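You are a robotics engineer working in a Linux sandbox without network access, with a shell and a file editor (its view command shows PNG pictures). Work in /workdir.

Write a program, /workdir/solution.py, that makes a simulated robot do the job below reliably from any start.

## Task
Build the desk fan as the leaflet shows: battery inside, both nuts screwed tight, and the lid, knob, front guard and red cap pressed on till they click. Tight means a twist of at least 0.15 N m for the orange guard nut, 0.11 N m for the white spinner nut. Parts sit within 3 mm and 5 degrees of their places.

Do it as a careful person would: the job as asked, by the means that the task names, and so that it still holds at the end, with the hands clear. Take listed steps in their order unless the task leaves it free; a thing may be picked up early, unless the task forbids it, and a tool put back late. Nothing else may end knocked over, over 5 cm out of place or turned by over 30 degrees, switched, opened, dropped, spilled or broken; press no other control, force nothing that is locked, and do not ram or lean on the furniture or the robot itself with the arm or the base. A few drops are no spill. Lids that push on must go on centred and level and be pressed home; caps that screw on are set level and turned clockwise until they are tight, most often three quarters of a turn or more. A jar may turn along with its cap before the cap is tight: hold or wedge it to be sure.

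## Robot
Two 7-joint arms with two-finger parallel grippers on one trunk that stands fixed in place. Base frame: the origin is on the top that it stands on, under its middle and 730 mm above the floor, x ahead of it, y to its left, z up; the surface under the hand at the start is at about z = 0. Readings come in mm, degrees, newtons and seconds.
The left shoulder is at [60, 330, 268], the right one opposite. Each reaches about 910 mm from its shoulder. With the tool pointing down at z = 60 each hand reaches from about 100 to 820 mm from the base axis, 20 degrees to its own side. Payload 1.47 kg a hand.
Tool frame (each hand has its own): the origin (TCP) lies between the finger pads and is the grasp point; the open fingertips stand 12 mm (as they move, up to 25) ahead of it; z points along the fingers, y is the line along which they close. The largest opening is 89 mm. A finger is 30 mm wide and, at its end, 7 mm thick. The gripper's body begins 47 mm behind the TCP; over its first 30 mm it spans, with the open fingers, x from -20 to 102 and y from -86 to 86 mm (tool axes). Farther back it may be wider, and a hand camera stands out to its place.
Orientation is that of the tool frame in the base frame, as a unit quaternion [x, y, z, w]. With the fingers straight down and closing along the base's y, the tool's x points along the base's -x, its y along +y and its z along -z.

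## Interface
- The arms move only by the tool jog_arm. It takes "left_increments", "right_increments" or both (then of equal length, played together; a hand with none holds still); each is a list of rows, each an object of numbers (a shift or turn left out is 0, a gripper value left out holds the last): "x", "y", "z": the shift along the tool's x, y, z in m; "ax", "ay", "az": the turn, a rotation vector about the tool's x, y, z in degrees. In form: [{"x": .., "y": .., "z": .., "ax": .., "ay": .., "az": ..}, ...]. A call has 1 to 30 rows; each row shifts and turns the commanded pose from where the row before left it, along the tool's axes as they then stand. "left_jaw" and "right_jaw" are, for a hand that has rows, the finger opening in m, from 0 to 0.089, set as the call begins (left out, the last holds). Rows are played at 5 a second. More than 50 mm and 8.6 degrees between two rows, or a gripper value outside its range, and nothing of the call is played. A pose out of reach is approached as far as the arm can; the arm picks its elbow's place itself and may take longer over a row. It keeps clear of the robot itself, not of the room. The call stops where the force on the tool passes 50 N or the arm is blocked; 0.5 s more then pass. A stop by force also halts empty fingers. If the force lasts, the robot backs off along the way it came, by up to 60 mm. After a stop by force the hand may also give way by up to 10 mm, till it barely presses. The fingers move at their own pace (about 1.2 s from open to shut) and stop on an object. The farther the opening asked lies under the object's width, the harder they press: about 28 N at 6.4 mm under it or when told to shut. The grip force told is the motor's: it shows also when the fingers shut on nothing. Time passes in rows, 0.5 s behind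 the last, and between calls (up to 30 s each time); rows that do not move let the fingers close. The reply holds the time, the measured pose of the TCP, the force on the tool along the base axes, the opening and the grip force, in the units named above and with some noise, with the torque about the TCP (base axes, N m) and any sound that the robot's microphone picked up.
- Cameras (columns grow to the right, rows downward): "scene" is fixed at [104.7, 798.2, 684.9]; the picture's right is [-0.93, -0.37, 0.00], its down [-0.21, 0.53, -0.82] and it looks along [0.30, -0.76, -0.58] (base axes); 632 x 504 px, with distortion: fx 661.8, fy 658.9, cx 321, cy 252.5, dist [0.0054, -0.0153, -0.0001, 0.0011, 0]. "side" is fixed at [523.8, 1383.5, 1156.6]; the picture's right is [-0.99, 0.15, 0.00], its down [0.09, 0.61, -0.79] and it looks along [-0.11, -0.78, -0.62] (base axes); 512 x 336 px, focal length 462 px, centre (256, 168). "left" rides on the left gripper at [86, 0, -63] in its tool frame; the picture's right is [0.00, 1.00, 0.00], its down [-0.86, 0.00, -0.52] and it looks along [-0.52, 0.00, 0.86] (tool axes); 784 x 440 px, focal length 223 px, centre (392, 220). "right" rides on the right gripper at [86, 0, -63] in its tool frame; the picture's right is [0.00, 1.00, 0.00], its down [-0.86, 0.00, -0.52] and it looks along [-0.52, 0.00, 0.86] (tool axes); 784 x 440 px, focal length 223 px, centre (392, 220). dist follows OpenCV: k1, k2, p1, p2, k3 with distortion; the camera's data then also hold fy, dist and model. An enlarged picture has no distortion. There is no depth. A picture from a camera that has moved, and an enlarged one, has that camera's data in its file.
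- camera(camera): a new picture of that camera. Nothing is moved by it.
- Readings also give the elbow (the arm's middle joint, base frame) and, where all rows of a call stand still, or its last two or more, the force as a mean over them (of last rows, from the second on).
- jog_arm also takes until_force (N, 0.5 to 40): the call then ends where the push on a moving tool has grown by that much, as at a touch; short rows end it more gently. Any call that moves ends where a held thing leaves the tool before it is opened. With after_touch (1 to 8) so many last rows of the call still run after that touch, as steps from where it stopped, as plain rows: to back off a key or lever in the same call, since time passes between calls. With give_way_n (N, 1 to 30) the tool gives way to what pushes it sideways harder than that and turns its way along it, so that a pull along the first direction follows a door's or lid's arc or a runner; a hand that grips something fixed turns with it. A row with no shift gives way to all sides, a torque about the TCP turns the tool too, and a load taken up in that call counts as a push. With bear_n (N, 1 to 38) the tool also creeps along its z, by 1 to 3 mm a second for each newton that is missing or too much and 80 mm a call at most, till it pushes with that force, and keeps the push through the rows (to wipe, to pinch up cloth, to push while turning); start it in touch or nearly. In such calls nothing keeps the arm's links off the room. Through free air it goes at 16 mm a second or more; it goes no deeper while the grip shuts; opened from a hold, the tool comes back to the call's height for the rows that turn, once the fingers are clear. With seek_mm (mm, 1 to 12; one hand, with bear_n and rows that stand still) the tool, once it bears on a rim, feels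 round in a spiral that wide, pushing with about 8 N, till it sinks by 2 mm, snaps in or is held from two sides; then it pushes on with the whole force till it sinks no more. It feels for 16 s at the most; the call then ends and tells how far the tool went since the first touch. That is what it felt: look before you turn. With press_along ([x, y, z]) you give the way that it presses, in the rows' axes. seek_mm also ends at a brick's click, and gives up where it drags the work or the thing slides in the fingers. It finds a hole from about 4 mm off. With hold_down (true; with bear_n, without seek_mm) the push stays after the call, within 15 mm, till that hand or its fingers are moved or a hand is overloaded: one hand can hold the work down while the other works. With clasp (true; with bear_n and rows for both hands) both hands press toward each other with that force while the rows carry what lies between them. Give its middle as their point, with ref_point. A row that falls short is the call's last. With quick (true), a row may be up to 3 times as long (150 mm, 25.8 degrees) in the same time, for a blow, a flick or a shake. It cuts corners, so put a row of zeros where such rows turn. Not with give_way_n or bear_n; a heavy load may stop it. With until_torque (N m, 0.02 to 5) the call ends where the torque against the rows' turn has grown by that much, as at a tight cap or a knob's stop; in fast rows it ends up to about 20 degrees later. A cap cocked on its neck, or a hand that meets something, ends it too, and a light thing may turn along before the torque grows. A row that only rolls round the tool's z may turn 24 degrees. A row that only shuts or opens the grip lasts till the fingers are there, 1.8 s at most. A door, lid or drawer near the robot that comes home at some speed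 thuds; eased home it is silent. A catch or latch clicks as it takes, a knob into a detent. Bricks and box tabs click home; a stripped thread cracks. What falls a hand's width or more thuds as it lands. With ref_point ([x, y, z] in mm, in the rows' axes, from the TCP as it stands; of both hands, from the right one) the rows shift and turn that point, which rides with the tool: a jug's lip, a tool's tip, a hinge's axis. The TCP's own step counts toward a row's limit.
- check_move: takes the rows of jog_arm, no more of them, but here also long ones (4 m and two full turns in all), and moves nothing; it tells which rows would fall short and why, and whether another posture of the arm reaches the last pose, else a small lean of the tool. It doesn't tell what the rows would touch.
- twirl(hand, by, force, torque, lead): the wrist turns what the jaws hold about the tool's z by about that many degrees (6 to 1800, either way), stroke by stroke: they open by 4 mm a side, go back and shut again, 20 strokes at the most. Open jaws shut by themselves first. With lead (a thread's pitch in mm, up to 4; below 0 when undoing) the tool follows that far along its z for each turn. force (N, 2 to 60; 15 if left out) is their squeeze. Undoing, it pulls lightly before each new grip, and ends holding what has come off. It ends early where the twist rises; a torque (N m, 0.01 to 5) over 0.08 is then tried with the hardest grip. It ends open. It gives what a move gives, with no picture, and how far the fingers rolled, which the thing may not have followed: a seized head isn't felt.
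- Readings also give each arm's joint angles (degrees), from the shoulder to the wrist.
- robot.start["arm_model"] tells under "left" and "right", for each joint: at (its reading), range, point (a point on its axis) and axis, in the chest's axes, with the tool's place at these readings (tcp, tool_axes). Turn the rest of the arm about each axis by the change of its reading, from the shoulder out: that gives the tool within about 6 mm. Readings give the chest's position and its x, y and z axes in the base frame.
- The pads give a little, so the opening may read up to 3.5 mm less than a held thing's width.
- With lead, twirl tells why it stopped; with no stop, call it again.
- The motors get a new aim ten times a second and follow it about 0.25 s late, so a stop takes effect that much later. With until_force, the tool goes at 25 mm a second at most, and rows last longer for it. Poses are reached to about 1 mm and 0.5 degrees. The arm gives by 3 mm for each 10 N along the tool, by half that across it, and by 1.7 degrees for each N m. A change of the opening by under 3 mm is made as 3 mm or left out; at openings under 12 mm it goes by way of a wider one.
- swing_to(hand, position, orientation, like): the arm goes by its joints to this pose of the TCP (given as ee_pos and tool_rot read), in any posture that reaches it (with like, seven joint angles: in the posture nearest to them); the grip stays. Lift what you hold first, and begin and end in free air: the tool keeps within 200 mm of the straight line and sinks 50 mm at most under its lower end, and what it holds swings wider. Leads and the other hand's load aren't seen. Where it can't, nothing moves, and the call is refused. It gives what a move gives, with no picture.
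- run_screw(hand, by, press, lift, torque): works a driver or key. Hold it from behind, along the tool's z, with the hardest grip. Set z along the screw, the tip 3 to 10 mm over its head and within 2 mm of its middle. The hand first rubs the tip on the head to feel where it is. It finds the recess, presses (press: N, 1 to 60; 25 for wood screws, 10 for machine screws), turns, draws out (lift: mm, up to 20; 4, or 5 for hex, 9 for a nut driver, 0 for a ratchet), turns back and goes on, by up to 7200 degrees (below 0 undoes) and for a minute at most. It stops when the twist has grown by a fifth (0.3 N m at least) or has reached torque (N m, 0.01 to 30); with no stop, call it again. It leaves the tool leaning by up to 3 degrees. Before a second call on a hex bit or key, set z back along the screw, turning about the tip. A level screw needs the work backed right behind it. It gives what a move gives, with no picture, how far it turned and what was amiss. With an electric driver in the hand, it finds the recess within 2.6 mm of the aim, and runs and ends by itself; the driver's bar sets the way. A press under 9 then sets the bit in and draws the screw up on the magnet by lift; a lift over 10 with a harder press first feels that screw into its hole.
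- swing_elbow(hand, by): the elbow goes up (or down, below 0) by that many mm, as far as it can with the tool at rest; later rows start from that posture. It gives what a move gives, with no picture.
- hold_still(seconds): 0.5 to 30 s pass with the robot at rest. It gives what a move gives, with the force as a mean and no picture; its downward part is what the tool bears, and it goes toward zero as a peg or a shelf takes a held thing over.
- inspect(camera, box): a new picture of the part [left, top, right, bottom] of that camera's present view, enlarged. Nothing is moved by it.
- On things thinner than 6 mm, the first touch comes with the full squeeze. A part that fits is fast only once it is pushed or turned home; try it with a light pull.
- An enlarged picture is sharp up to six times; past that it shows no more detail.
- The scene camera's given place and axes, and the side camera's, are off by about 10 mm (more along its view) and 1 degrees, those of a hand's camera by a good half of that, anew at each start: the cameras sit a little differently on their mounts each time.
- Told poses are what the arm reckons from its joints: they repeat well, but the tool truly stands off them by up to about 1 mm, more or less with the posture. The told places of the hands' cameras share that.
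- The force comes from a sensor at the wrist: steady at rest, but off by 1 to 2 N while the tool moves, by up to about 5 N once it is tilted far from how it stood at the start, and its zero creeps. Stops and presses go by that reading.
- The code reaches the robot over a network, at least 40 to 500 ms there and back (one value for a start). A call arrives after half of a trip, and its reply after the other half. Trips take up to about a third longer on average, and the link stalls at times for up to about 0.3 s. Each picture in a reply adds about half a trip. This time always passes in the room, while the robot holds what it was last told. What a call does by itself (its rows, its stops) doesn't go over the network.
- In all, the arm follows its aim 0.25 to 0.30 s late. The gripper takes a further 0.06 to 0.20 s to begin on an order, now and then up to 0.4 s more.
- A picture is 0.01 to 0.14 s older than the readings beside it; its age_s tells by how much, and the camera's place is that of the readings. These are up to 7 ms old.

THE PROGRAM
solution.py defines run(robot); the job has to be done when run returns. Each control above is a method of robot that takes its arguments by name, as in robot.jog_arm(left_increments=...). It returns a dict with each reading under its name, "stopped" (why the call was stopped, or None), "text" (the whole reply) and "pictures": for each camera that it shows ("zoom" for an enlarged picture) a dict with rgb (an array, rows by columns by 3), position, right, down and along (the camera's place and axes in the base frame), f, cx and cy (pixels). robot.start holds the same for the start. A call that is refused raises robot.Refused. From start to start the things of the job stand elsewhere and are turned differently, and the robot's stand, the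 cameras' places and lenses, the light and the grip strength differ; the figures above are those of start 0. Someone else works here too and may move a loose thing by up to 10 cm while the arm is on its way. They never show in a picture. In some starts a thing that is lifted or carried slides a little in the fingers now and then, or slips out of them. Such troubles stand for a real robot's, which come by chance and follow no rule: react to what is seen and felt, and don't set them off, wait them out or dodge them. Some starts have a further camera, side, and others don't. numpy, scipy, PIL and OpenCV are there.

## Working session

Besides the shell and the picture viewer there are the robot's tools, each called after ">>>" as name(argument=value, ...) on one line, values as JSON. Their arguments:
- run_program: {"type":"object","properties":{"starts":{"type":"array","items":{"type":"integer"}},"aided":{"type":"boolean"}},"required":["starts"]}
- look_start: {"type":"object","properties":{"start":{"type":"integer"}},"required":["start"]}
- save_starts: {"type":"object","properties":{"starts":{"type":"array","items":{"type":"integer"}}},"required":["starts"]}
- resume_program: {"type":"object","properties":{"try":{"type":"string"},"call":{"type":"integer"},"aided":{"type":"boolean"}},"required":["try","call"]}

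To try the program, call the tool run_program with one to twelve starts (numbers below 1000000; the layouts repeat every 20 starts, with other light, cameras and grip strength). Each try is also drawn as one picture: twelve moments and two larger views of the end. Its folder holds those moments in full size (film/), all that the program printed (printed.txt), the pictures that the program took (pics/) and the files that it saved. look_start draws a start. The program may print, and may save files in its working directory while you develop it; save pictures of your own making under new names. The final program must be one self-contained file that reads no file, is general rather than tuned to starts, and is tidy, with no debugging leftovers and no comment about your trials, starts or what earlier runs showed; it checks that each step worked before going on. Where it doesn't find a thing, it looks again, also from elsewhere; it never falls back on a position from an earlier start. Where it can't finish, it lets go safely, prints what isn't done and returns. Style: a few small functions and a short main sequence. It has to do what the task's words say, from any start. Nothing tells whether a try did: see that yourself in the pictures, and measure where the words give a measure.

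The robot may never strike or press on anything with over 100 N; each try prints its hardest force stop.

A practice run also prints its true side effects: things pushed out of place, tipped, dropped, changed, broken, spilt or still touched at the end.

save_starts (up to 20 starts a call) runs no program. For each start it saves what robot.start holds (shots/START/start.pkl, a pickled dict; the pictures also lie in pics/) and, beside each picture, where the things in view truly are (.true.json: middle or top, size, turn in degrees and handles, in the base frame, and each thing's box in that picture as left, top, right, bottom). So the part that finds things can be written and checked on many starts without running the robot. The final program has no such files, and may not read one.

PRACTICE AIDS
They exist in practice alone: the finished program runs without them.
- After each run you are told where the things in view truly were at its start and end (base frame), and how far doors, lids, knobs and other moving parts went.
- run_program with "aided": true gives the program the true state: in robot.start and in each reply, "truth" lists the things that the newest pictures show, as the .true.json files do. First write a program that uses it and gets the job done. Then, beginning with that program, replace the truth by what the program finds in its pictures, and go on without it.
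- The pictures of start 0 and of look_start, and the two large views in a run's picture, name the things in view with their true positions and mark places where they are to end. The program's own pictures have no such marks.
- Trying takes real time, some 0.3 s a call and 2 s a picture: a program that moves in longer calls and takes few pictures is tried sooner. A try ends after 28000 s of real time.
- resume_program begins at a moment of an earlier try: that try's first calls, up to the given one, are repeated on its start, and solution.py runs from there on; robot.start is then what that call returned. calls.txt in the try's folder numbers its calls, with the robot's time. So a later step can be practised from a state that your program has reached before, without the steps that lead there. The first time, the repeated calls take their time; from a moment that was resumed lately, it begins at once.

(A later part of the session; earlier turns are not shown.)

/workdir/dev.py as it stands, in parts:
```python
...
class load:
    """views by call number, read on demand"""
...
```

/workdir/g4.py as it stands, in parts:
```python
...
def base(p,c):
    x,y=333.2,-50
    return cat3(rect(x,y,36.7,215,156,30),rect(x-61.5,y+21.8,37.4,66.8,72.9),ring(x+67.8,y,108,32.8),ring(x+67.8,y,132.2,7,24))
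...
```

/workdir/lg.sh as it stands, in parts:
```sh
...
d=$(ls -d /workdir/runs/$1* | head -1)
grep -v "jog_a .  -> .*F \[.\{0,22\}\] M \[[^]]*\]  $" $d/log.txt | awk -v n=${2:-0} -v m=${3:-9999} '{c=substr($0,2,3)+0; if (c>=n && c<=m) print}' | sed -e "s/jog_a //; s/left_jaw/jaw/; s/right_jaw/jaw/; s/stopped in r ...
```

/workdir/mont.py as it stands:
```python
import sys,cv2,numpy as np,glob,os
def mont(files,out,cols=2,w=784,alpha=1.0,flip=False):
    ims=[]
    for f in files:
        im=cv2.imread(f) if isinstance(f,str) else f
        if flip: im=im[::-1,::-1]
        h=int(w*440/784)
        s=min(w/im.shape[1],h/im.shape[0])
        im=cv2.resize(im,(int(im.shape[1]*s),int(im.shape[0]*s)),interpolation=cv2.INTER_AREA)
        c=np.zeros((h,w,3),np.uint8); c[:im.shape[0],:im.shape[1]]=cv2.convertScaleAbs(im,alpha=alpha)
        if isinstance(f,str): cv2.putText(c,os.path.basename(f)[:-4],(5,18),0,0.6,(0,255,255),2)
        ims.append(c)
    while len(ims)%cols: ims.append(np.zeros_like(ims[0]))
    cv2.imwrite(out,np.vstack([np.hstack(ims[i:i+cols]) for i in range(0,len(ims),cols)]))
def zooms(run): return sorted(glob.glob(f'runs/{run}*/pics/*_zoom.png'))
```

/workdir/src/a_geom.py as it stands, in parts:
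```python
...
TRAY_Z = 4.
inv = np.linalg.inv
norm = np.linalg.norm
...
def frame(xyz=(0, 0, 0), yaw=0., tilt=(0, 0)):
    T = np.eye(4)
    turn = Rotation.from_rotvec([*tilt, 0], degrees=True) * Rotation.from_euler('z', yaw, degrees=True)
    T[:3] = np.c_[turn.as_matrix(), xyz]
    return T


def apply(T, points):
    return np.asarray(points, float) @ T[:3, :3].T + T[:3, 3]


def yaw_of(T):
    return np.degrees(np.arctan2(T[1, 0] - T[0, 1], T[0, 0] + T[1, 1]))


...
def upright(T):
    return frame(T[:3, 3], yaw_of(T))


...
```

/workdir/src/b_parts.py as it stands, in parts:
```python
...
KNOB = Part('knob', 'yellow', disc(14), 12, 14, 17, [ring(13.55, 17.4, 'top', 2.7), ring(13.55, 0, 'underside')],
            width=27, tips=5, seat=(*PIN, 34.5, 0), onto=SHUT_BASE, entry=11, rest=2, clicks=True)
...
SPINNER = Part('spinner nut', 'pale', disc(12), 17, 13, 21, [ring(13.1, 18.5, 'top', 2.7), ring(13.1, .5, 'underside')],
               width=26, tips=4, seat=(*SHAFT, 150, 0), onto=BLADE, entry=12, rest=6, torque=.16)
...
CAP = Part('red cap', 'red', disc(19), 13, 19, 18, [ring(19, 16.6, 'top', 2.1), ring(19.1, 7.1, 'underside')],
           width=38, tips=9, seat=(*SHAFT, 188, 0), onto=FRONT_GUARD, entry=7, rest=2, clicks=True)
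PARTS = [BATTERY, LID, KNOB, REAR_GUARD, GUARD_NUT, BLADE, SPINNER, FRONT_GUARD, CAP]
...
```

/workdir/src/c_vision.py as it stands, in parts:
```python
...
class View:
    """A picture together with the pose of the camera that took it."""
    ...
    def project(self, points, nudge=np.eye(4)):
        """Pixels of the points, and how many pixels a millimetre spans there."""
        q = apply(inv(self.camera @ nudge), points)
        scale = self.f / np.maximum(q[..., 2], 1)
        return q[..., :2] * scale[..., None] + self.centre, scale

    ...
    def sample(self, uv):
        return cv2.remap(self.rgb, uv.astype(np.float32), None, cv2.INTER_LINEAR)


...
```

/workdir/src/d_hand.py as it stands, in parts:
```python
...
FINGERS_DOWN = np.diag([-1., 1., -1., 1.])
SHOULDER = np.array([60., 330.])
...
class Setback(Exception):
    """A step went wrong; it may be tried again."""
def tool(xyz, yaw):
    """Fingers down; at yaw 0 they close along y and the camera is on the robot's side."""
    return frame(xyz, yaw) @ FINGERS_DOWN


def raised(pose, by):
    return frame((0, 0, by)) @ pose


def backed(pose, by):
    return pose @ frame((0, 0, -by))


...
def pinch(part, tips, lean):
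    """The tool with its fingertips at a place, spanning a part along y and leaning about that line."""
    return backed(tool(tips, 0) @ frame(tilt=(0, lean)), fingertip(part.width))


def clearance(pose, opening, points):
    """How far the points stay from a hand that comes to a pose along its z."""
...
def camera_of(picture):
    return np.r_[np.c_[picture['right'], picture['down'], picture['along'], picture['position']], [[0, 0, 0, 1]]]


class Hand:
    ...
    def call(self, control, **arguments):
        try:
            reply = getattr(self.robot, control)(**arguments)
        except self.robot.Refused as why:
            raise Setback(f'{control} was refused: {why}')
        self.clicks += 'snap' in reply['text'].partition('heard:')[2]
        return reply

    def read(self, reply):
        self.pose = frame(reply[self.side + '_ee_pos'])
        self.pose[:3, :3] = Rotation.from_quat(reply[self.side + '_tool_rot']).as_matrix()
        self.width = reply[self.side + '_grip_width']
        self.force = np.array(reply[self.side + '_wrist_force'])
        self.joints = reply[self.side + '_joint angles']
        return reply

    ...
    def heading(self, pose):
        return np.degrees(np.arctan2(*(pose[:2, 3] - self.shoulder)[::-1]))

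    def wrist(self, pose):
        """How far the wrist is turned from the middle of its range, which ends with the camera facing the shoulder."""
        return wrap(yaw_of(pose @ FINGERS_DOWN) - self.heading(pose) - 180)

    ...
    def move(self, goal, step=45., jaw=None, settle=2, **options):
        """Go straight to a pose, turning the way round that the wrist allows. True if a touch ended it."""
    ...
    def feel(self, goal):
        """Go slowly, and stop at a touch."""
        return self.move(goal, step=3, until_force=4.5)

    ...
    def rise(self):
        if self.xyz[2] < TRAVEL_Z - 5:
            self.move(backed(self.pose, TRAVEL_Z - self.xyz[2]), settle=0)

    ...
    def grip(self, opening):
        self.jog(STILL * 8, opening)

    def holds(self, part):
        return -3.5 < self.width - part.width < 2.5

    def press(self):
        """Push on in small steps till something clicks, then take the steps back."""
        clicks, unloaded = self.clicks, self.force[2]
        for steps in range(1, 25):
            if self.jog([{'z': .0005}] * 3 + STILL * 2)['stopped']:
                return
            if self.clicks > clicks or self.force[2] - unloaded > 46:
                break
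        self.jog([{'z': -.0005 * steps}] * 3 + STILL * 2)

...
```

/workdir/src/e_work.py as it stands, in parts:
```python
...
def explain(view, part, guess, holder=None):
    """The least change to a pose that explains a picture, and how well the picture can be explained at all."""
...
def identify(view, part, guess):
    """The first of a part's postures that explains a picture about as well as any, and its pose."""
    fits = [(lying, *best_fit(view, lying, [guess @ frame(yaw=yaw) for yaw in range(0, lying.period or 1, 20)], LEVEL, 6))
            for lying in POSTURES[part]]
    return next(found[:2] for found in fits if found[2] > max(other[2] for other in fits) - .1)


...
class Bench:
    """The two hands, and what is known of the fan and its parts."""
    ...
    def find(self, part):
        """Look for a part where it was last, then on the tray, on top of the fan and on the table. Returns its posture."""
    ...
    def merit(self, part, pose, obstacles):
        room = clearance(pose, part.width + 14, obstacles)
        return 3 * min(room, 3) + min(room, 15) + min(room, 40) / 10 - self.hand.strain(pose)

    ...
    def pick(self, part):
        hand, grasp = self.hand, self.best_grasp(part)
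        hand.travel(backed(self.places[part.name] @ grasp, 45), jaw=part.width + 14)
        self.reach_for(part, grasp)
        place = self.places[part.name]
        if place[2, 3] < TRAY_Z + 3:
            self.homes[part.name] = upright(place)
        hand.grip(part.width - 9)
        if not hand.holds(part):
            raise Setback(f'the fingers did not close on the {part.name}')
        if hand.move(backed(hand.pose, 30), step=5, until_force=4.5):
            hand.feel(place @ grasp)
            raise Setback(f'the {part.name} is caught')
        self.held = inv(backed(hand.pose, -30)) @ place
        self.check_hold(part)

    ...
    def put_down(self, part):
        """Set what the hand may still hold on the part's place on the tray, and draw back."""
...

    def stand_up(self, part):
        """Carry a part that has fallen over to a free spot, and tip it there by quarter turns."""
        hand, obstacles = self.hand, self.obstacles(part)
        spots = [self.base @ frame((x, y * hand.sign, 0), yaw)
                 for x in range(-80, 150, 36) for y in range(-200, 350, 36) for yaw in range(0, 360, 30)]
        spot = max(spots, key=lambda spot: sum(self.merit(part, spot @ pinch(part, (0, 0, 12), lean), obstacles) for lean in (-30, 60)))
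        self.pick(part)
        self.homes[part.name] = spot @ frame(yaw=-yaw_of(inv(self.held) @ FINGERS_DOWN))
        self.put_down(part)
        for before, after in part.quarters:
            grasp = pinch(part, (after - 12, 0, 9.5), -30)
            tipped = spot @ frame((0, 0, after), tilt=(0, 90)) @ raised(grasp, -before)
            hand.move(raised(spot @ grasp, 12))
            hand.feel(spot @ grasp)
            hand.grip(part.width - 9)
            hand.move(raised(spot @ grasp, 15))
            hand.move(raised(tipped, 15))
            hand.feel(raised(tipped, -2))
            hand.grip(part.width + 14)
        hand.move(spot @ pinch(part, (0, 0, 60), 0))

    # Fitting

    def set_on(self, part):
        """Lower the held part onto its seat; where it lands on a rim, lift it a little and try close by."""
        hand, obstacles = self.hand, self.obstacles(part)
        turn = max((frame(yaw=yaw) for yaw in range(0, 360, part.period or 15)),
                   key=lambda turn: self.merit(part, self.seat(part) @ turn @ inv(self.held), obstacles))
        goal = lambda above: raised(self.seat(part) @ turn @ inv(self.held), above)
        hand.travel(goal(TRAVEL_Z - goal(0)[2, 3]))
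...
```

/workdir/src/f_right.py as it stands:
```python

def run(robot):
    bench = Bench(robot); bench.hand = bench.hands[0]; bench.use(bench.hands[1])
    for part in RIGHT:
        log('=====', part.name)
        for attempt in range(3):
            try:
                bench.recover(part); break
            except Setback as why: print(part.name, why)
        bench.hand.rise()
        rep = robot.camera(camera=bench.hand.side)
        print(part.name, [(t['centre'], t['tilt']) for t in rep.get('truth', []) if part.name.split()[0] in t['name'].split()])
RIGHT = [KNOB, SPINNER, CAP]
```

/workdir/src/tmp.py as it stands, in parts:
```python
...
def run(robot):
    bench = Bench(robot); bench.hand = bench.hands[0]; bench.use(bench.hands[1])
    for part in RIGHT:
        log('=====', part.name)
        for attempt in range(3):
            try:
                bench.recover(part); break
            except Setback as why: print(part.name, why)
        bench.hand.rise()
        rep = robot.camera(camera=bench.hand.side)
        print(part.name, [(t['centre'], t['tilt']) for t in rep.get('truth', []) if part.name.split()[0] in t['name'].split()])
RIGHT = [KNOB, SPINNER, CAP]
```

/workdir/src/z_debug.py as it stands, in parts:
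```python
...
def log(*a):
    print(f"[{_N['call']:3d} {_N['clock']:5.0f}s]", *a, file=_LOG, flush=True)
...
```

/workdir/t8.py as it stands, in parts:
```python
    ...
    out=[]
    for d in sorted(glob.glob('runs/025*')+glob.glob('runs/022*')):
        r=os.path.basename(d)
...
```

```bash
cd /workdir; sed -e "s/jog_a //; s/left_jaw/jaw/; s/right_jaw/jaw/; s/stopped in row/row/; s/ (left hand)//; s/ (right hand)//; s/'//g; s/ M \[[^]]*\]//; s/  */ /g" runs/028_start22/log.txt | cut -c1-190 | head -75
```

```text
[ 69 751s] l -> [321.3, 369.3, 289.0] y-119.2 t0.3 j [-49, 142, 74] el [-98, 440, 495] w 33.6 0.0 F [0.1, -0.3, 0.8] 
[ 70 753s] l -> [320.0, 420.4, 289.1] y-89.8 t0.2 j [-46, 141, 92] el [-104, 406, 504] w 33.6 0.0 F [0.1, -0.4, 0.7] 
[ 70 753s] ===== knob
[ 70 753s] SETBACK no click
[ 70 753s] CHECKPOINT 70
[ 71 756s] r {jaw: 0.035} -> [321.0, -419.7, 288.7] y90.0 t0.5 j [-41, 142, 65] el [-71, -250, 523] w 35.2 0.0 F [-0.4, -0.9, -0.7] 
[ 72 756s] posture knob 2 [ 267.6 -294.31 3.77] yaw 0.0 tilt [0. 0.] q 0.10
[ 72 756s] posture knob 0 [ 275.09 -292.99 -2.32] yaw 0.0 tilt [0. 0.] q 0.20
[ 72 756s] posture knob 1 [ 272.18 -274.93 -8.49] yaw 98.2 tilt [0. 0.] q 0.41
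[ 73 756s] fit knob 1 [ 271.93 -277.9 -3.15] yaw 98.2 tilt [1.79 3.45] q 0.39 moved [-0.24 -2.97 5.34] T [278.0, -282.0, 17.0] -81.0 90
[ 73 756s] setback the knob is not where it was expected
[ 74 765s] r -> [330.3, -90.5, 287.4] y-29.4 t0.3 j [-23, 129, -108] el [17, -378, 559] w 35.2 0.0 F [-0.8, -0.5, -0.3] 
[ 75 767s] r -> [331.7, -51.1, 286.4] y0.1 t0.4 j [-17, 125, -133] el [41, -361, 563] w 35.2 0.1 F [-0.4, -1.0, -0.5] 
[ 77 767s] posture knob 2 [ 276.76 -303.42 -20.57] yaw 0.0 tilt [0. 0.] q 0.30
[ 77 767s] posture knob 0 [ 278.76 -314.81 -36.28] yaw 0.0 tilt [0. 0.] q 0.37
[ 77 767s] posture knob 1 [ 278.36 -283.2 1.3 ] yaw -171.6 tilt [0. 0.] q 1.00
[ 78 767s] fit knob 1 [ 278.5 -283.16 1.3 ] yaw -171.6 tilt [0. 0.] q 1.00 moved [0.14 0.04 0. ] T [278.0, -282.0, 17.0] -81.0 90
[ 78 767s] FOUND knob 1 [ 278.5 -283.16 1.3 ] yaw -171.6 tilt [0. 0.]
[ 79 767s] fit front guard [ 415.72 -332.72 4. ] yaw 0.0 tilt [0. 0.] q 0.92 moved [0.23 0.16 0. ] T [415.0, -333.0, 33.0] -90.0 0
[ 79 767s] FOUND front guard 0 [ 415.72 -332.72 4. ] yaw 0.0 tilt [0. 0.]
[ 80 767s] posture red cap 2 [ 263.75 -361.57 4. ] yaw 0.0 tilt [0. 0.] q 0.00
[ 80 767s] posture red cap 0 [ 263.75 -361.57 4. ] yaw 0.0 tilt [0. 0.] q 0.00
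[ 80 767s] posture red cap 1 [ 263.75 -361.57 4. ] yaw 0.0 tilt [0. 0.] q 0.00
[ 81 767s] fit red cap 2 [ 263.75 -361.57 4. ] yaw 0.0 tilt [0. 0.] q 0.00 moved [0. 0. 0.] T [172.0, -454.0, 9.0] -90.0 180
[ 81 767s] setback the red cap is not where it was expected
[ 82 772s] r -> [331.6, -51.5, 288.6] y0.0 t0.4 j [-17, 124, -133] el [40, -361, 563] w 35.2 0.1 F [-0.4, -1.0, -0.5] 
[ 84 772s] posture red cap 2 [ 176.63 -440.84 4.06] yaw 0.0 tilt [0. 0.] q 0.35
[ 84 772s] posture red cap 0 [ 173.18 -452.2 -2.37] yaw 0.0 tilt [0. 0.] q 0.80
[ 84 772s] posture red cap 1 [ 174.77 -440.08 4.36] yaw -87.4 tilt [0. 0.] q 0.61
[ 85 772s] fit red cap [ 173.17 -452.18 -2.37] yaw 0.0 tilt [0. 0.] q 0.80 moved [-0. 0.02 0. ] T [172.0, -454.0, 9.0] -90.0 180
[ 85 772s] FOUND red cap 0 [ 173.17 -452.18 -2.37] yaw 0.0 tilt [0. 0.]
[ 85 772s] grasp [ 278.5 -283.16 32.61] yaw -171.6 tilt [0. 0.] room 10.3
[ 86 782s] r {jaw: 0.041} -> [278.0, -283.0, 269.0] y-171.6 t0.5 j [-54, 151, -3] el [-145, -335, 484] w 41.2 0.1 F [-0.1, -0.7, -0.3] 
[ 87 784s] r {jaw: 0.041} -> [277.6, -283.1, 77.4] y-171.5 t0.1 j [-38, 176, -2] el [-79, -333, 531] w 41.2 0.1 F [-0.2, -0.8, -0.6] 
[ 88 784s] fit knob 1 [ 278.53 -281.94 4.35] yaw -171.2 tilt [0. 0.] q 1.00 moved [0.03 1.22 3.05] T [278.0, -282.0, 17.0] -81.0 90
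[ 89 786s] r {until_force: 6} -> [279.4, -282.2, 64.4] y-171.5 t0.3 j [-33, 177, -2] el [-57, -331, 542] w 41.2 0.0 F [-0.5, -0.9, -0.5] 
[ 90 788s] r {until_force: 6} -> [278.4, -281.8, 64.4] y-170.9 t0.1 j [-34, 177, -3] el [-60, -332, 540] w 41.2 0.1 F [-0.2, -1.0, -0.9] 
[ 91 792s] r {until_force: 4.5} -> [278.1, -281.8, 35.3] y-170.9 t0.1 j [-24, 178, -3] el [-14, -327, 556] w 41.2 0.0 F [-0.4, -0.9, -0.5] 
[ 92 792s] fit knob 1 [ 278.59 -281.8 4.35] yaw -171.1 tilt [0. 0.] q 1.00 moved [0.06 0.14 0. ] T [278.0, -282.0, 17.0] -81.0 90
[ 93 795s] r {jaw: 0.018} -> [278.2, -281.8, 35.3] y-170.9 t0.1 j [-24, 178, -3] el [-14, -327, 556] w 26.4 24.6 F [-0.3, -0.8, -0.4] 
[ 94 798s] r {until_force: 4.5} -> [278.1, -281.4, 65.6] y-170.9 t0.1 j [-34, 177, -3] el [-62, -332, 540] w 26.4 23.9 F [-0.5, -0.8, -0.7] 
[ 95 798s] held knob 1 [ 278.45 -281.69 34.35] yaw -177.9 tilt [0.01 0.01] q 0.97 moved [-0.08 0.12 -0. ] T [278.0, -282.0, 48.0] -81.0 90
[ 96 800s] r -> [278.3, -281.6, 269.7] y-170.9 t0.1 j [-53, 151, -2] el [-144, -338, 485] w 26.4 24.0 F [-0.4, -0.9, -1.0] 
[ 97 803s] r -> [253.0, -391.0, 270.6] y90.0 t0.4 j [-59, 152, 61] el [-121, -194, 461] w 26.4 24.1 F [-0.4, -0.5, -0.5] 
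[ 98 806s] r -> [253.2, -389.6, 59.6] y90.2 t0.2 j [-41, 181, 61] el [-66, -241, 523] w 26.4 24.0 F [-0.2, -0.9, -0.5] 
[ 99 809s] r {until_force: 4.5} -> [253.9, -390.4, 50.5] y90.0 t0.0 j [-38, 181, 58] el [-49, -238, 529] w 26.4 24.9 F [-0.4, -0.6, -0.8] 
[ 99 809s] setback the hand fell short of its goal
[ 99 809s] SETBACK the hand fell short of its goal
[ 99 809s] CHECKPOINT 99
[100 811s] r -> [253.3, -390.3, 269.8] y90.1 t0.2 j [-60, 152, 58] el [-113, -180, 458] w 26.4 24.9 F [-0.5, -1.1, -0.6] 
[101 812s] r -> [253.8, -391.1, 269.6] y90.1 t0.6 j [-60, 152, 58] el [-113, -180, 458] w 26.4 24.4 F [-0.5, -0.8, -0.6] 
[102 815s] r -> [253.0, -389.8, 60.7] y90.4 t0.0 j [-42, 181, 58] el [-65, -230, 519] w 26.4 24.4 F [-0.5, -0.7, -0.4] 
[103 818s] r {until_force: 4.5} -> [254.0, -390.4, 47.0] y90.3 t0.0 j [-36, 181, 58] el [-45, -242, 532] w 26.4 24.6 F [-0.7, -0.7, -0.2] 
[103 818s] setback the hand fell short of its goal
[103 818s] SETBACK the hand fell short of its goal
[103 818s] CHECKPOINT 103
[104 820s] r -> [253.2, -391.3, 269.7] y90.4 t0.3 j [-60, 152, 58] el [-113, -182, 460] w 26.4 24.5 F [-0.6, -0.9, -0.5] 
[105 822s] r -> [253.6, -391.2, 270.3] y90.4 t0.3 j [-60, 152, 58] el [-114, -181, 458] w 26.4 24.1 F [-0.4, -1.0, -0.8] 
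[106 824s] r -> [253.1, -390.5, 60.1] y89.8 t0.2 j [-41, 180, 58] el [-63, -230, 520] w 26.4 24.2 F [-0.4, -0.8, -0.5] 
[107 827s] r {until_force: 4.5} -> [253.5, -390.9, 48.7] y90.3 t0.2 j [-37, 181, 58] el [-46, -241, 531] w 26.4 24.5 F [-0.1, -1.3, -0.5] 
[107 827s] setback the hand fell short of its goal
[108 829s] r -> [253.1, -390.8, 270.4] y90.3 t0.2 j [-60, 152, 58] el [-114, -181, 459] w 26.4 24.6 F [-0.7, -1.0, -0.6] 
[109 829s] ===== spinner nut
[109 829s] SETBACK the hand fell short of its goal
[109 829s] CHECKPOINT 109
[110 836s] r -> [422.8, -213.3, 270.8] y-30.3 t0.1 j [-19, 128, -128] el [26, -363, 562] w 26.4 24.4 F [-0.8, -1.1, -0.7] 
[111 838s] r -> [449.7, -185.6, 270.9] y7.2 t0.0 j [-12, 122, -164] el [58, -348, 565] w 26.4 24.8 F [-0.6, -1.1, -0.5] 
[112 840s] r -> [447.3, -186.6, 60.3] y6.7 t0.1 j [7, 140, -169] el [138, -291, 553] w 26.4 24.6 F [-0.6, -0.7, -0.3] 
[113 843s] r {until_force: 4.5} -> [448.9, -185.8, 35.2] y7.2 t0.1 j [11, 140, -171] el [156, -280, 545] w 26.4 24.3 F [-0.9, -0.8, 0.1] row 12: TOUCH 
[114 846s] r {jaw: 0.034} -> [448.9, -185.8, 35.1] y7.2 t0.1 j [11, 140, -171] el [156, -279, 545] w 33.6 0.1 F [-0.7, -0.8, -0.6] 
[115 847s] r -> [448.3, -186.1, 60.0] y7.2 t0.1 j [7, 140, -169] el [139, -291, 552] w 33.6 0.1 F [-0.6, -0.7, -0.7] 
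[116 849s] r {jaw: 0.04} -> [449.1, -185.9, 79.9] y7.2 t0.1 j [4, 139, -168] el [127, -299, 556] w 39.6 0.0 F [-0.6, -0.5, -0.8] 
[117 849s] posture spinner nut 2 [ 445.83 -185.85 8.99] yaw 0.0 tilt [0. 0.] q 0.45
[117 849s] posture spinner nut 0 [ 451.46 -185.36 6.64] yaw 0.0 tilt [0. 0.] q 0.54
[117 849s] posture spinner nut 1 [ 446.6 -186.12 6.37] yaw 7.8 tilt [0. 0.] q 1.00
```

```bash
cd /workdir; sed -e "s/jog_a //; s/left_jaw/jaw/; s/right_jaw/jaw/; s/stopped in row/row/; s/ (left hand)//; s/ (right hand)//; s/'//g; s/ M \[[^]]*\]//; s/  */ /g; s/tilt \[0. 0.\]//; s/{until_force: /{u/" runs/028_start22/log.txt | cut -c1-170 | tail -n +76 | grep -v -E "CHECKP|posture" | awk '/===== red cap/{p=1} p' | grep -v -E " (fit|FOUND) (front|lid|knob|guard|spinner)" | head -90
```

```text
[198 1013s] ===== red cap
[198 1013s] SETBACK the spinner nut is not where it was expected
[199 1018s] r {jaw: 0.046} -> [332.5, -52.3, 288.4] y-0.2 t0.3 j [-89, 117, -75] el [348, -395, 309] w 45.6 0.1 F [-0.6, -0.7, -0.4] 
[201 1018s] fit red cap 2 [ 172.26 -455.8 -1.36] yaw 0.0  q 0.90 moved [0.01 0.02 0. ] T [172.0, -454.0, 9.0] -90.0 180
[201 1018s] FOUND red cap 2 [ 172.26 -455.8 -1.36] yaw 0.0 
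[201 1018s] grasp [ 170.64 -461.82 28.28] yaw 75.0 tilt [14.49 -3.88] room 35.5
[202 1029s] r {jaw: 0.052} -> [190.2, -426.1, 269.8] y133.5 t11.9 j [-94, 144, 83] el [-93, -585, 287] w 51.6 0.0 F [-0.7, -0.9, 0.1] 
[203 1031s] r {jaw: 0.052} -> [154.2, -522.0, 265.1] y74.8 t14.7 j [-97, 139, 108] el [-188, -495, 269] w 51.6 0.0 F [-0.6, -0.9, -0.4] 
[204 1034s] r {jaw: 0.052} -> [168.0, -473.3, 71.6] y75.1 t15.0 j [-95, 169, 93] el [-235, -367, 254] w 51.6 0.0 F [-0.9, -0.6, -0.2] 
[205 1034s] fit red cap 2 [ 172.64 -452.99 -1.36] yaw 0.0  q 0.85 moved [0.38 2.82 0. ] T [172.0, -454.0, 9.0] -90.0 180
[206 1036s] r {u6} -> [169.4, -464.4, 50.2] y75.1 t15.0 j [-94, 172, 93] el [-236, -358, 251] w 51.6 0.0 F [-0.9, -0.7, -0.1] 
[207 1039s] r {u4.5} -> [170.9, -459.1, 28.5] y75.1 t15.0 j [-93, 173, 93] el [-236, -352, 252] w 51.6 0.2 F [-1.0, -0.8, 0.1] 
[208 1039s] fit red cap 2 [ 171.87 -454.66 0.17] yaw 0.0  q 0.85 moved [-0.77 -1.68 1.54] T [172.0, -454.0, 9.0] -90.0 180
[209 1043s] r {jaw: 0.029} -> [170.9, -459.2, 28.6] y75.1 t15.0 j [-93, 173, 93] el [-236, -353, 252] w 37.6 20.8 F [-0.7, -0.7, 0.4] 
[210 1046s] r {u4.5} -> [169.1, -466.6, 56.9] y75.1 t15.0 j [-95, 171, 93] el [-236, -360, 251] w 37.6 20.9 F [-0.8, -0.8, -0.6] 
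[211 1046s] held red cap 2 [ 169.95 -463.29 29.09] yaw -0.0 tilt [-0. 0.] q 0.85 moved [ 0.12 -1.13 -0.06] T [170.0, -462.0, 37.0] -90.0 180
[212 1048s] r -> [155.0, -518.9, 263.5] y75.1 t15.0 j [-85, 142, 96] el [-212, -433, 329] w 37.6 20.7 F [-0.8, -1.0, -0.5] 
[213 1050s] r -> [282.3, -335.2, 261.3] y120.1 t15.0 j [-66, 146, 89] el [-74, -546, 423] w 37.6 21.4 F [-0.9, -1.2, -0.6] 
[214 1052s] r -> [253.6, -285.6, 57.5] y120.2 t15.2 j [-54, 174, 92] el [-53, -533, 454] w 37.6 21.7 F [-0.5, -1.1, -0.2] 
[215 1054s] r {u4.5} -> [253.8, -286.2, 49.4] y120.2 t15.2 j [-52, 174, 91] el [-45, -530, 462] w 37.6 21.6 F [-0.7, -0.3, 0.7] row 5: TOUCH 
[216 1057s] r {jaw: 0.046} -> [253.8, -286.2, 49.4] y120.2 t15.2 j [-52, 174, 91] el [-45, -530, 462] w 46.4 0.1 F [-0.7, -0.9, -0.4] 
[217 1058s] r -> [257.3, -292.2, 73.5] y120.2 t15.2 j [-57, 172, 90] el [-66, -533, 446] w 46.4 0.1 F [-0.7, -0.9, -0.5] 
[218 1060s] r {jaw: 0.052} -> [260.0, -296.1, 92.5] y120.2 t15.2 j [-61, 171, 90] el [-76, -537, 433] w 52.4 0.2 F [-0.9, -0.8, -0.5] 
[219 1062s] r -> [255.8, -288.7, 47.2] y120.4 t30.0 j [-54, 166, 79] el [-26, -554, 444] w 52.4 0.9 F [-0.7, -1.8, 4.4] 
[220 1063s] r {u4.5} -> [255.8, -288.9, 47.3] y120.4 t30.1 j [-54, 166, 79] el [-25, -554, 444] w 52.4 0.7 F [-1.1, -0.3, 3.8] row 3: TOUCH 
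[221 1066s] r {jaw: 0.029} -> [254.4, -289.7, 49.1] y120.2 t30.0 j [-54, 166, 79] el [-26, -553, 445] w 31.2 5.0 F [-6.1, -5.6, 12.1] 
[222 1067s] r -> [255.9, -288.5, 49.7] y120.0 t29.9 j [-54, 167, 79] el [-29, -553, 444] w 30.8 4.0 F [-4.8, -6.1, 9.8] 
[223 1071s] r -> [242.0, -262.3, 41.0] y120.0 t60.1 j [15, 164, 163] el [25, -227, 545] w 29.6 0.1 F [-0.7, -1.3, -0.5] 
[224 1073s] r {u4.5} -> [242.8, -262.8, 35.5] y120.0 t60.0 j [17, 164, 162] el [18, -217, 540] w 29.6 0.0 F [-0.7, -0.3, 0.2] row 5: TOUCH 
[225 1076s] r {jaw: 0.052} -> [242.8, -262.8, 35.5] y120.0 t60.0 j [17, 164, 162] el [18, -216, 540] w 51.6 0.0 F [-0.8, -1.0, -0.6] 
[226 1079s] r -> [259.7, -297.6, 47.7] y120.3 t30.3 j [-80, 162, 93] el [-51, -602, 318] w 51.6 0.7 F [-1.1, -0.5, 3.1] 
[227 1080s] r {u4.5} -> [260.4, -297.3, 47.7] y120.3 t30.2 j [-80, 162, 93] el [-49, -602, 320] w 51.6 0.2 F [-0.4, -0.6, 2.3] row 3: TOUCH 
[228 1083s] r {jaw: 0.029} -> [258.9, -298.6, 49.7] y120.2 t30.2 j [-79, 162, 93] el [-51, -601, 321] w 29.6 3.0 F [-4.4, -4.3, 7.6] 
[229 1085s] r -> [259.9, -297.1, 49.4] y120.1 t30.1 j [-79, 162, 93] el [-47, -603, 322] w 30.0 4.3 F [-5.3, -6.7, 10.7] 
[230 1088s] r -> [247.8, -271.3, 40.4] y119.6 t60.3 j [17, 165, 161] el [15, -223, 542] w 29.2 1.2 F [-0.8, -1.2, -0.5] 
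[231 1090s] r {u4.5} -> [247.8, -271.8, 39.3] y119.6 t60.3 j [17, 165, 161] el [14, -220, 541] w 29.2 1.0 F [-0.7, -0.6, -0.6] row 3: TOUCH 
[232 1092s] r {jaw: 0.052} -> [247.8, -271.9, 39.3] y119.6 t60.3 j [17, 165, 161] el [14, -220, 541] w 52.0 0.1 F [-0.7, -0.6, -0.5] 
[233 1096s] r -> [253.3, -283.0, 88.3] y120.7 t0.1 j [-86, 174, 121] el [-10, -616, 312] w 52.0 0.1 F [-0.6, -0.9, -0.2] 
[233 1096s] RIGHTED red cap 2
[235 1096s] fit red cap 1 [ 255.66 -283.07 -1.03] yaw 95.9  q 0.83 moved [0.03 0.03 0. ] T [256.0, -282.0, 19.0] -77.0 151
[235 1096s] FOUND red cap 1 [ 255.66 -283.07 -1.03] yaw 95.9 
[235 1096s] setback the red cap does not stand upright
[235 1096s] SETBACK the red cap does not stand upright
[236 1100s] r {jaw: 0.052} -> [253.3, -283.0, 88.3] y120.7 t0.2 j [-86, 174, 121] el [-10, -616, 313] w 52.0 0.1 F [-0.7, -0.6, -0.1] 
[237 1102s] r -> [252.9, -283.0, 113.1] y120.7 t0.1 j [-87, 172, 121] el [-4, -618, 311] w 52.0 0.1 F [-0.9, -0.6, 0.0] 
[238 1103s] r {jaw: 0.052} -> [253.8, -282.5, 133.1] y120.7 t0.2 j [-87, 169, 121] el [4, -619, 313] w 52.0 0.0 F [-0.7, -0.5, -0.2] 
[240 1103s] fit red cap 2 [ 254.8 -286.36 11.58] yaw 95.9 tilt [-28.21 8.03] q 0.88 moved [-0.91 -3.59 1.33] T [256.0, -282.0, 19.0] -77.0 151
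[240 1103s] FOUND red cap 2 [ 254.8 -286.36 11.58] yaw 95.9 tilt [-28.21 8.03]
[240 1103s] grasp [ 257.7 -280.42 43.03] yaw -99.8 tilt [-4.51 4.17] room 29.9
[241 1111s] r -> [254.3, -283.0, 270.0] y120.7 t0.4 j [-80, 149, 123] el [41, -611, 364] w 52.0 0.2 F [-0.4, -0.9, -0.2] 
[242 1115s] r {jaw: 0.052} -> [274.1, -263.0, 268.6] y-100.0 t6.1 j [-100, 138, 18] el [258, -552, 261] w 52.0 0.1 F [-0.6, -0.8, 0.1] 
[243 1118s] r {jaw: 0.052} -> [260.6, -276.5, 87.7] y-100.0 t6.1 j [-98, 166, -6] el [93, -625, 245] w 52.0 0.0 F [-0.8, -0.3, 0.2] 
[244 1118s] fit red cap 2 [ 254.75 -286.15 11.48] yaw 95.9 tilt [-28.21 8.03] q 0.96 moved [-0.06 0.21 -0.11] T [256.0, -282.0, 19.0] -77.0 151
[245 1120s] r {u6} -> [260.2, -278.3, 65.0] y-100.0 t6.1 j [-94, 168, -8] el [76, -627, 259] w 52.0 0.1 F [-0.7, -0.8, 0.3] 
[246 1122s] r {u6} -> [259.2, -278.7, 65.0] y-99.4 t6.1 j [-94, 168, -9] el [75, -627, 259] w 52.0 0.0 F [-0.2, -0.7, 0.1] 
[247 1125s] r {u4.5} -> [256.8, -280.1, 42.5] y-100.0 t6.1 j [-94, 170, -9] el [65, -627, 255] w 52.0 0.1 F [-0.7, -0.8, 0.3] 
[248 1125s] fit red cap 2 [ 254.84 -286.24 11.51] yaw 95.9 tilt [-28.21 8.03] q 0.96 moved [ 0.1 -0.09 0.03] T [256.0, -282.0, 19.0] -77.0 151
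[249 1128s] r {jaw: 0.029} -> [256.9, -280.1, 42.6] y-100.0 t6.1 j [-94, 170, -9] el [65, -627, 255] w 38.0 21.8 F [-0.7, -1.0, 0.6] 
[250 1131s] r {u4.5} -> [259.2, -278.0, 72.3] y-100.0 t6.1 j [-94, 168, -8] el [78, -627, 260] w 38.0 22.1 F [-0.4, -0.8, -0.6] 
[251 1131s] held red cap 2 [ 256.47 -283.78 41.37] yaw 95.9 tilt [-28.21 8.03] q 0.99 moved [-0.54 0.1 0.03] T [257.0, -280.0, 49.0] -77.0 151
[252 1134s] r -> [274.1, -262.4, 268.7] y-100.0 t6.1 j [-80, 142, -3] el [148, -600, 358] w 38.0 22.2 F [-0.6, -0.5, -0.3] 
[253 1139s] r -> [204.2, -201.5, 252.2] y120.6 t23.8 j [-50, 153, 123] el [-46, -490, 495] w 38.0 21.8 F [-0.5, -0.6, 0.0] 
[254 1141s] r -> [249.0, -274.9, 59.1] y120.2 t24.1 j [-37, 181, 127] el [-39, -424, 533] w 38.0 21.8 F [-0.7, -0.7, -0.1] 
[255 1143s] r {u4.5} -> [248.3, -274.6, 49.1] y120.2 t24.1 j [-34, 181, 129] el [-28, -409, 541] w 38.0 21.9 F [-0.7, -0.3, -0.1] row 6: TOUCH 
[256 1146s] r {jaw: 0.046} -> [248.3, -274.6, 49.1] y120.2 t24.1 j [-34, 181, 129] el [-28, -409, 541] w 45.6 0.1 F [-0.5, -0.5, -0.1] 
[257 1147s] r -> [242.7, -265.9, 72.4] y120.2 t24.1 j [-41, 180, 126] el [-46, -441, 523] w 45.6 0.0 F [-0.5, -0.8, -0.2] 
[258 1149s] r {jaw: 0.052} -> [238.9, -259.1, 90.7] y120.2 t24.1 j [-46, 178, 125] el [-51, -462, 511] w 51.6 0.1 F [-0.7, -0.8, 0.1] 
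[259 1152s] r -> [255.2, -288.4, 46.6] y120.3 t29.9 j [-40, 168, 66] el [-8, -502, 501] w 51.6 0.0 F [-0.4, -0.4, 0.2] 
[260 1153s] r {u4.5} -> [254.6, -286.7, 39.5] y120.1 t30.0 j [-38, 169, 66] el [2, -501, 505] w 51.6 0.5 F [-1.1, -0.1, 0.5] row 5: TOUCH 
[261 1156s] r {jaw: 0.029} -> [255.2, -287.7, 39.8] y120.1 t30.0 j [-38, 168, 66] el [2, -501, 505] w 37.6 21.2 F [-0.4, 0.0, 1.3] 
[262 1158s] r -> [255.1, -288.0, 49.0] y120.1 t30.0 j [-40, 168, 66] el [-10, -501, 501] w 37.6 20.1 F [-0.9, -0.5, -0.3] 
[263 1162s] r -> [241.7, -264.3, 43.2] y120.0 t60.1 j [16, 164, 160] el [14, -227, 544] w 37.6 20.3 F [-0.7, -0.7, -0.5] 
[264 1164s] r {u4.5} -> [242.3, -265.4, 29.3] y120.0 t60.0 j [22, 164, 159] el [-1, -204, 531] w 37.6 20.8 F [-0.4, -1.0, 0.8] row 8: TOUCH 
[265 1167s] r {jaw: 0.052} -> [241.9, -264.3, 29.2] y120.0 t60.0 j [22, 164, 159] el [-1, -204, 531] w 52.0 0.0 F [-0.8, -0.6, -0.2] 
[266 1170s] r -> [261.3, -296.4, 47.7] y120.6 t30.2 j [-80, 162, 93] el [-47, -603, 319] w 52.4 0.3 F [-0.7, 0.3, 3.9] 
[267 1172s] r {u4.5} -> [261.3, -296.5, 47.6] y120.6 t29.9 j [-79, 162, 93] el [-46, -603, 322] w 52.4 0.3 F [-0.1, -0.3, 2.1] row 3: TOUCH 
[268 1174s] r {jaw: 0.029} -> [260.8, -297.6, 49.5] y120.4 t29.9 j [-79, 162, 93] el [-45, -603, 323] w 30.0 2.3 F [-3.9, -3.6, 7.2] 
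[269 1176s] r -> [260.8, -297.5, 49.8] y120.1 t30.1 j [-79, 162, 93] el [-49, -602, 322] w 30.0 1.9 F [-2.3, -4.4, 9.5] 
[270 1180s] r -> [246.6, -271.0, 39.9] y119.7 t59.7 j [15, 165, 162] el [23, -227, 545] w 29.2 0.0 F [-0.9, -0.6, 0.0] 
[271 1181s] r {u4.5} -> [246.8, -273.4, 33.3] y120.0 t60.1 j [19, 165, 161] el [13, -213, 538] w 29.6 0.6 F [-0.4, -0.9, 0.9] row 5: TOUCH 
[272 1184s] r {jaw: 0.052} -> [246.8, -273.5, 33.3] y120.0 t60.1 j [19, 165, 161] el [13, -213, 538] w 51.2 0.1 F [-0.6, -0.6, 0.0] 
[273 1187s] r -> [252.8, -282.9, 88.6] y120.5 t0.4 j [-86, 174, 121] el [-8, -617, 311] w 51.2 0.0 F [-0.7, -0.6, 0.1] 
[273 1187s] RIGHTED red cap 2
[275 1187s] fit red cap 1 [ 261.07 -307.31 44.76] yaw -21.6  q 0.39 moved [-0.19 -8.59 0. ] T [241.0, -261.0, 13.0] -113.0 0
[275 1187s] setback the red cap is not where it was expected
[276 1191s] r -> [252.5, -281.8, 270.2] y120.5 t0.2 j [-80, 149, 123] el [43, -611, 364] w 51.2 0.0 F [-0.4, -0.6, 0.0] 
[277 1198s] r -> [332.6, -52.7, 288.7] y-1.9 t0.2 j [-89, 117, -73] el [348, -394, 308] w 51.6 0.0 F [-0.6, -0.9, -0.2] 
[278 1199s] r -> [333.2, -51.5, 288.1] y-0.3 t0.1 j [-89, 117, -75] el [348, -393, 308] w 51.2 0.0 F [-0.5, -0.5, -0.2] 
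[281 1199s] fit red cap [ 241.59 -260.59 4.25] yaw 0.0  q 1.00 moved [0.01 0.06 0. ] T [241.0, -261.0, 13.0] -113.0 0
[281 1199s] FOUND red cap 0 [ 241.59 -260.59 4.25] yaw 0.0 
```

```bash
cd /workdir; python3 - <<'E'
exec(open('/workdir/dev.py').read())
ims=[]
for s in (0,1,4,8,13,16):
    st=pickle.load(open(f'shots/{s}/start.pkl','rb'))
    out=np.zeros((330,500,3),np.uint8)
    y,x=np.meshgrid(np.linspace(1000,-1000,500),np.linspace(1000,-320,330))
    for name in ('scene','side'):
        if name not in st['pictures']: continue
        p=st['pictures'][name]; v=View(p,camera_of(p)); uv,sc=v.project(np.dstack([x,y,x*0]))
        im=v.sample(uv)[:,:,::-1].astype(np.uint8); m=(out.sum(2)==0); out[m]=im[m]
    for g in range(-800,801,200): cv2.line(out,(int((1000-g)/4),0),(int((1000-g)/4),330),(0,255,255),1) if g%400==0 else None
    for g in (0,400,800): cv2.line(out,(0,int((1000-g)/4)),(500,int((1000-g)/4)),(0,255,255),1)
    ims.append(out)
cv2.imwrite('v/m.png',np.vstack([np.hstack(ims[:3]),np.hstack(ims[3:])]))
E
```

```text
(no output)
```

View /workdir/v/m.png

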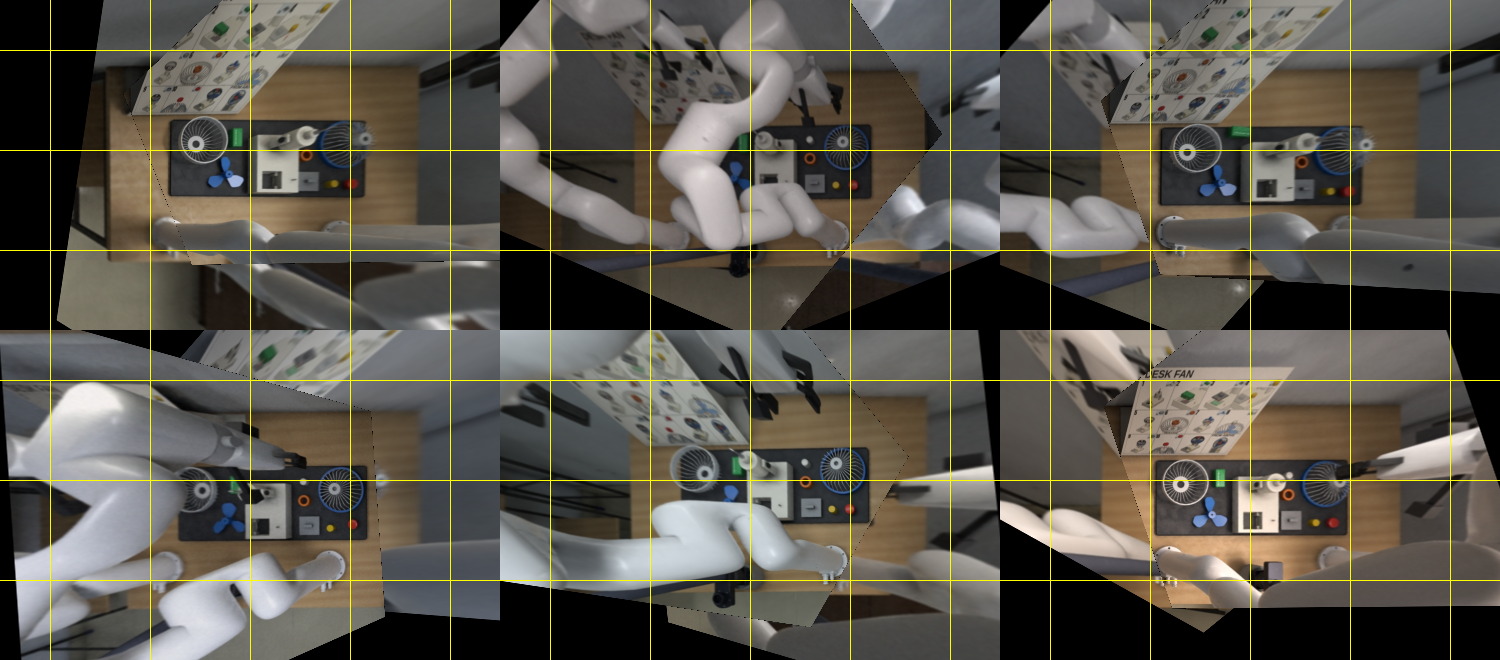

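```bash
cd /workdir; python3 - <<'E'
s=open('/workdir/src/e_work.py').read()
a=s.index("    def stand_up(self, part):"); b=s.index("    # Fitting")
s=s[:a]+'''    def free_spot(self, part):
        """A place on the tray, or on the table past its end, where the hand has room to lean towards and away from its shoulder."""
        hand, obstacles = self.hand, self.obstacles(part)
        grid = [(x, y * hand.sign, -TRAY_Z * (y > 380)) for x in range(-70, 150, 35) for y in range(-210, 530, 35)]
        spots = [frame(xyz, hand.heading(frame(xyz)) + yaw) for xyz in apply(self.base, grid) for yaw in range(130, 231, 25)]
        return max(spots, key=lambda spot: sum(self.merit(part, spot @ pinch(part, (0, 0, 10), lean), obstacles) for lean in (-30, 0, 60)))

    def stand_up(self, part):
        """Carry a part that has fallen over to a free spot, and tip it there by quarter turns."""
        hand, spot = self.hand, self.free_spot(part)
        self.pick(part)
        self.homes[part.name] = spot @ frame(yaw=-yaw_of(inv(self.held) @ FINGERS_DOWN))
        self.put_down(part)
        for before, after in part.quarters:
            grasp = pinch(part, (after - 12, 0, 9.5), -30)
            tipped = spot @ frame((0, 0, after), tilt=(0, 90)) @ raised(grasp, -before)
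            hand.move(raised(spot @ grasp, 12))
            hand.feel(spot @ grasp)
            hand.take(part)
            hand.move(raised(spot @ grasp, 15))
            hand.move(raised(tipped, 15))
            hand.feel(raised(tipped, -2))
            hand.grip(part.width + 14)
        hand.move(spot @ pinch(part, (0, 0, 60), 0))

'''+s[b:]
s=s.replace('''        hand.grip(part.width - 9)
        if not hand.holds(part):
            raise Setback(f'the fingers did not close on the {part.name}')
''','''        hand.take(part)
''')
s=s.replace('''    """The first of a part's postures that explains a picture about as well as any, and its pose."""
''','''    """The first of a part's postures that explains a picture about as well as any, and its pose."""
    guess = upright(explain(view, part, guess)[0])
''')
s=s.replace('''        self.put_down(part)
        lying = self.find(part)
''','''        self.put_down(part)
        self.hand.lift_elbow()
        lying = self.find(part)
''')
s=s.replace('''        hand.move(spot @ pinch(part, (0, 0, 60), 0))
''','''        hand.move(spot @ pinch(part, (0, 0, 60), 0))
        hand.lift_elbow()
''')
open('/workdir/src/e_work.py','w').write(s)
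s=open('/workdir/src/d_hand.py').read()
s=s.replace('''    def press(self):''','''    def take(self, part):
        self.grip(part.width - 9)
        if not self.holds(part):
            raise Setback(f'the fingers did not close on the {part.name}')

    def lift_elbow(self):
        with suppress(Setback):
            self.read(self.call('swing_elbow', hand=self.side, by=250))

    def press(self):''')
open('/workdir/src/d_hand.py','w').write(s)
E
cat > t10.py <<'E'
exec(open('/workdir/dev.py').read()); exec(open('/workdir/src/e_work.py').read())
import time
seen=set()
for d in sorted(glob.glob('runs/025*')):
    f=sorted(glob.glob(d+'/state_*.pkl'),key=lambda f:int(f.split('_')[-1][:-4]))[0]
    st=pickle.load(open(f,'rb')); key=tuple(np.round(st['base'][:2,3]/25))
    if key in seen: continue
    seen.add(key)
    b=Bench.__new__(Bench); b.hands=[]
    for sg in (1,-1):
        h=Hand.__new__(Hand); h.sign=sg; h.shoulder=SHOULDER*(1,sg); b.hands.append(h)
    b.base,b.places=st['base'],st['places']
    for part in (KNOB,SPINNER,CAP):
        b.fitted=PARTS[:PARTS.index(part)]
        o=[]
        for h in b.hands:
            b.hand=h; t=time.time(); s=b.free_spot(part); ob=b.obstacles(part)
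            P=[s@pinch(part,(0,0,10),l) for l in (-30,0,60)]
            o.append(f"{(s-b.base)[:2,3].round()} d{norm(s[:2,3]-h.shoulder):.0f} w{h.wrist(P[1]):.0f} room {np.round([clearance(p,part.width+14,ob) for p in P])} wr {[int(norm(backed(p,247)[:2,3]-h.shoulder)) for p in P]}")
        print(b.base[:2,3].round(),part.name[:4],' | '.join(o),round(time.time()-t,1))
E
OMP_NUM_THREADS=1 python3 t10.py
```

```text
[283.  -1.] knob [-34. 525.] d271 w-50 room [ 59. 117.  82.] wr [373, 270, 216] | [ -36. -525.] d271 w50 room [ 60. 117.  82.] wr [373, 271, 216] 1.9
[283.  -1.] spin [-34. 525.] d271 w-50 room [ 59. 118.  83.] wr [373, 270, 216] | [ -36. -525.] d271 w50 room [ 60. 118.  82.] wr [373, 271, 216] 2.0
[283.  -1.] red  [-34. 525.] d271 w-50 room [ 59. 112.  79.] wr [372, 270, 216] | [ -36. -525.] d271 w50 room [ 60. 112.  79.] wr [373, 271, 216] 2.1
[ 334. -100.] knob [ -0. 525.] d289 w-50 room [ 46. 113. 103.] wr [390, 289, 227] | [  35. -525.] d427 w25 room [63. 85. 48.] wr [553, 427, 235] 2.2
[ 334. -100.] spin [ -0. 525.] d289 w-50 room [ 46. 113. 103.] wr [390, 289, 227] | [  35. -525.] d427 w25 room [63. 85. 48.] wr [553, 427, 235] 2.3
[ 334. -100.] red  [ -0. 525.] d289 w-50 room [ 46. 110. 100.] wr [390, 289, 226] | [  35. -525.] d427 w25 room [63. 85. 44.] wr [552, 427, 236] 2.2
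[336.  -7.] knob [-37. 525.] d304 w-50 room [ 61. 115.  99.] wr [405, 304, 236] | [ -33. -525.] d316 w50 room [ 60. 116.  91.] wr [416, 316, 244] 3.0
[336.  -7.] spin [-37. 525.] d304 w-50 room [ 61. 116.  99.] wr [405, 304, 236] | [ -33. -525.] d316 w50 room [ 60. 116.  92.] wr [416, 316, 244] 1.9
[336.  -7.] red  [-37. 525.] d304 w-50 room [ 61. 110.  94.] wr [405, 304, 236] | [ -33. -525.] d316 w50 room [ 60. 111.  87.] wr [416, 316, 244] 2.2
[333. -50.] knob [  1. 490.] d295 w-50 room [43. 79. 92.] wr [396, 295, 230] | [  69. -525.] d421 w25 room [34. 46. 44.] wr [547, 420, 230] 1.9
[333. -50.] spin [  1. 490.] d295 w-50 room [43. 80. 92.] wr [396, 295, 230] | [  69. -525.] d421 w25 room [34. 46. 44.] wr [547, 420, 230] 1.8
[333. -50.] red  [  1. 490.] d295 w-50 room [42. 75. 87.] wr [396, 295, 230] | [  69. -525.] d421 w25 room [34. 46. 41.] wr [546, 420, 230] 2.0
[ 284. -100.] knob [ 35. 490.] d265 w-50 room [24. 79. 93.] wr [367, 265, 213] | [  70. -525.] d416 w25 room [33. 61. 42.] wr [542, 416, 226] 1.9
[ 284. -100.] spin [ 70. 525.] d308 w50 room [54. 76. 20.] wr [409, 308, 239] | [  70. -525.] d416 w25 room [33. 61. 42.] wr [542, 416, 226] 1.9
[ 284. -100.] red  [ 70. 525.] d308 w50 room [50. 72. 20.] wr [408, 308, 238] | [ -35. -525.] d350 w50 room [ 69. 111.  68.] wr [449, 350, 268] 2.0
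```

```bash
cd /workdir; python3 - <<'E'
s=open('/workdir/src/e_work.py').read()
s=s.replace('''A place on the tray, or on the table past its end, where''','''A place on the table past the tray's end where''')
s=s.replace('''grid = [(x, y * hand.sign, -TRAY_Z * (y > 380)) for x in range(-70, 150, 35) for y in range(-210, 530, 35)]''','''grid = [(x, y * hand.sign, -TRAY_Z) for x in range(-70, 170, 20) for y in (460, 485, 510)]''')
open('/workdir/src/e_work.py','w').write(s)
s=open('/workdir/src/f_right.py').read()
s=s.replace("    for part in RIGHT:","    for part in PARTS: bench.find(part)\n    for part in RIGHT:").replace("        bench.hand.rise()\n","        bench.hand.rise()\n        bench.hand.move(tool(bench.hand.xyz, yaw_of(bench.hand.pose @ FINGERS_DOWN)))\n")
open('/workdir/src/f_right.py','w').write(s)
E
cat > rl.sh <<'E'
#!/bin/bash
# rl.sh RUN : compact full log
d=$(ls -d /workdir/runs/$1* | head -1)
sed -e "s/jog_a //; s/left_jaw/jaw/; s/right_jaw/jaw/; s/stopped in row/row/; s/ (left hand)//; s/ (right hand)//; s/'//g; s/ M \[[^]]*\]//; s/  */ /g; s/tilt \[0. 0.\]//; s/{until_force: /{u/" $d/log.txt | grep -v -E "CHECKP" | awk -v n=${2:-0} -v m=${3:-9999} '{split(substr($0,2),a," "); c=a[1]+0; if (c>=n && c<=m) print}' | cut -c1-${4:-170}
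E
chmod +x rl.sh; cat src/e_work.py src/f_right.py > src/tmp.py; ./build.sh tmp.py runs/023_start22/state_67.pkl
```

```text
1004 ../solution.py
```

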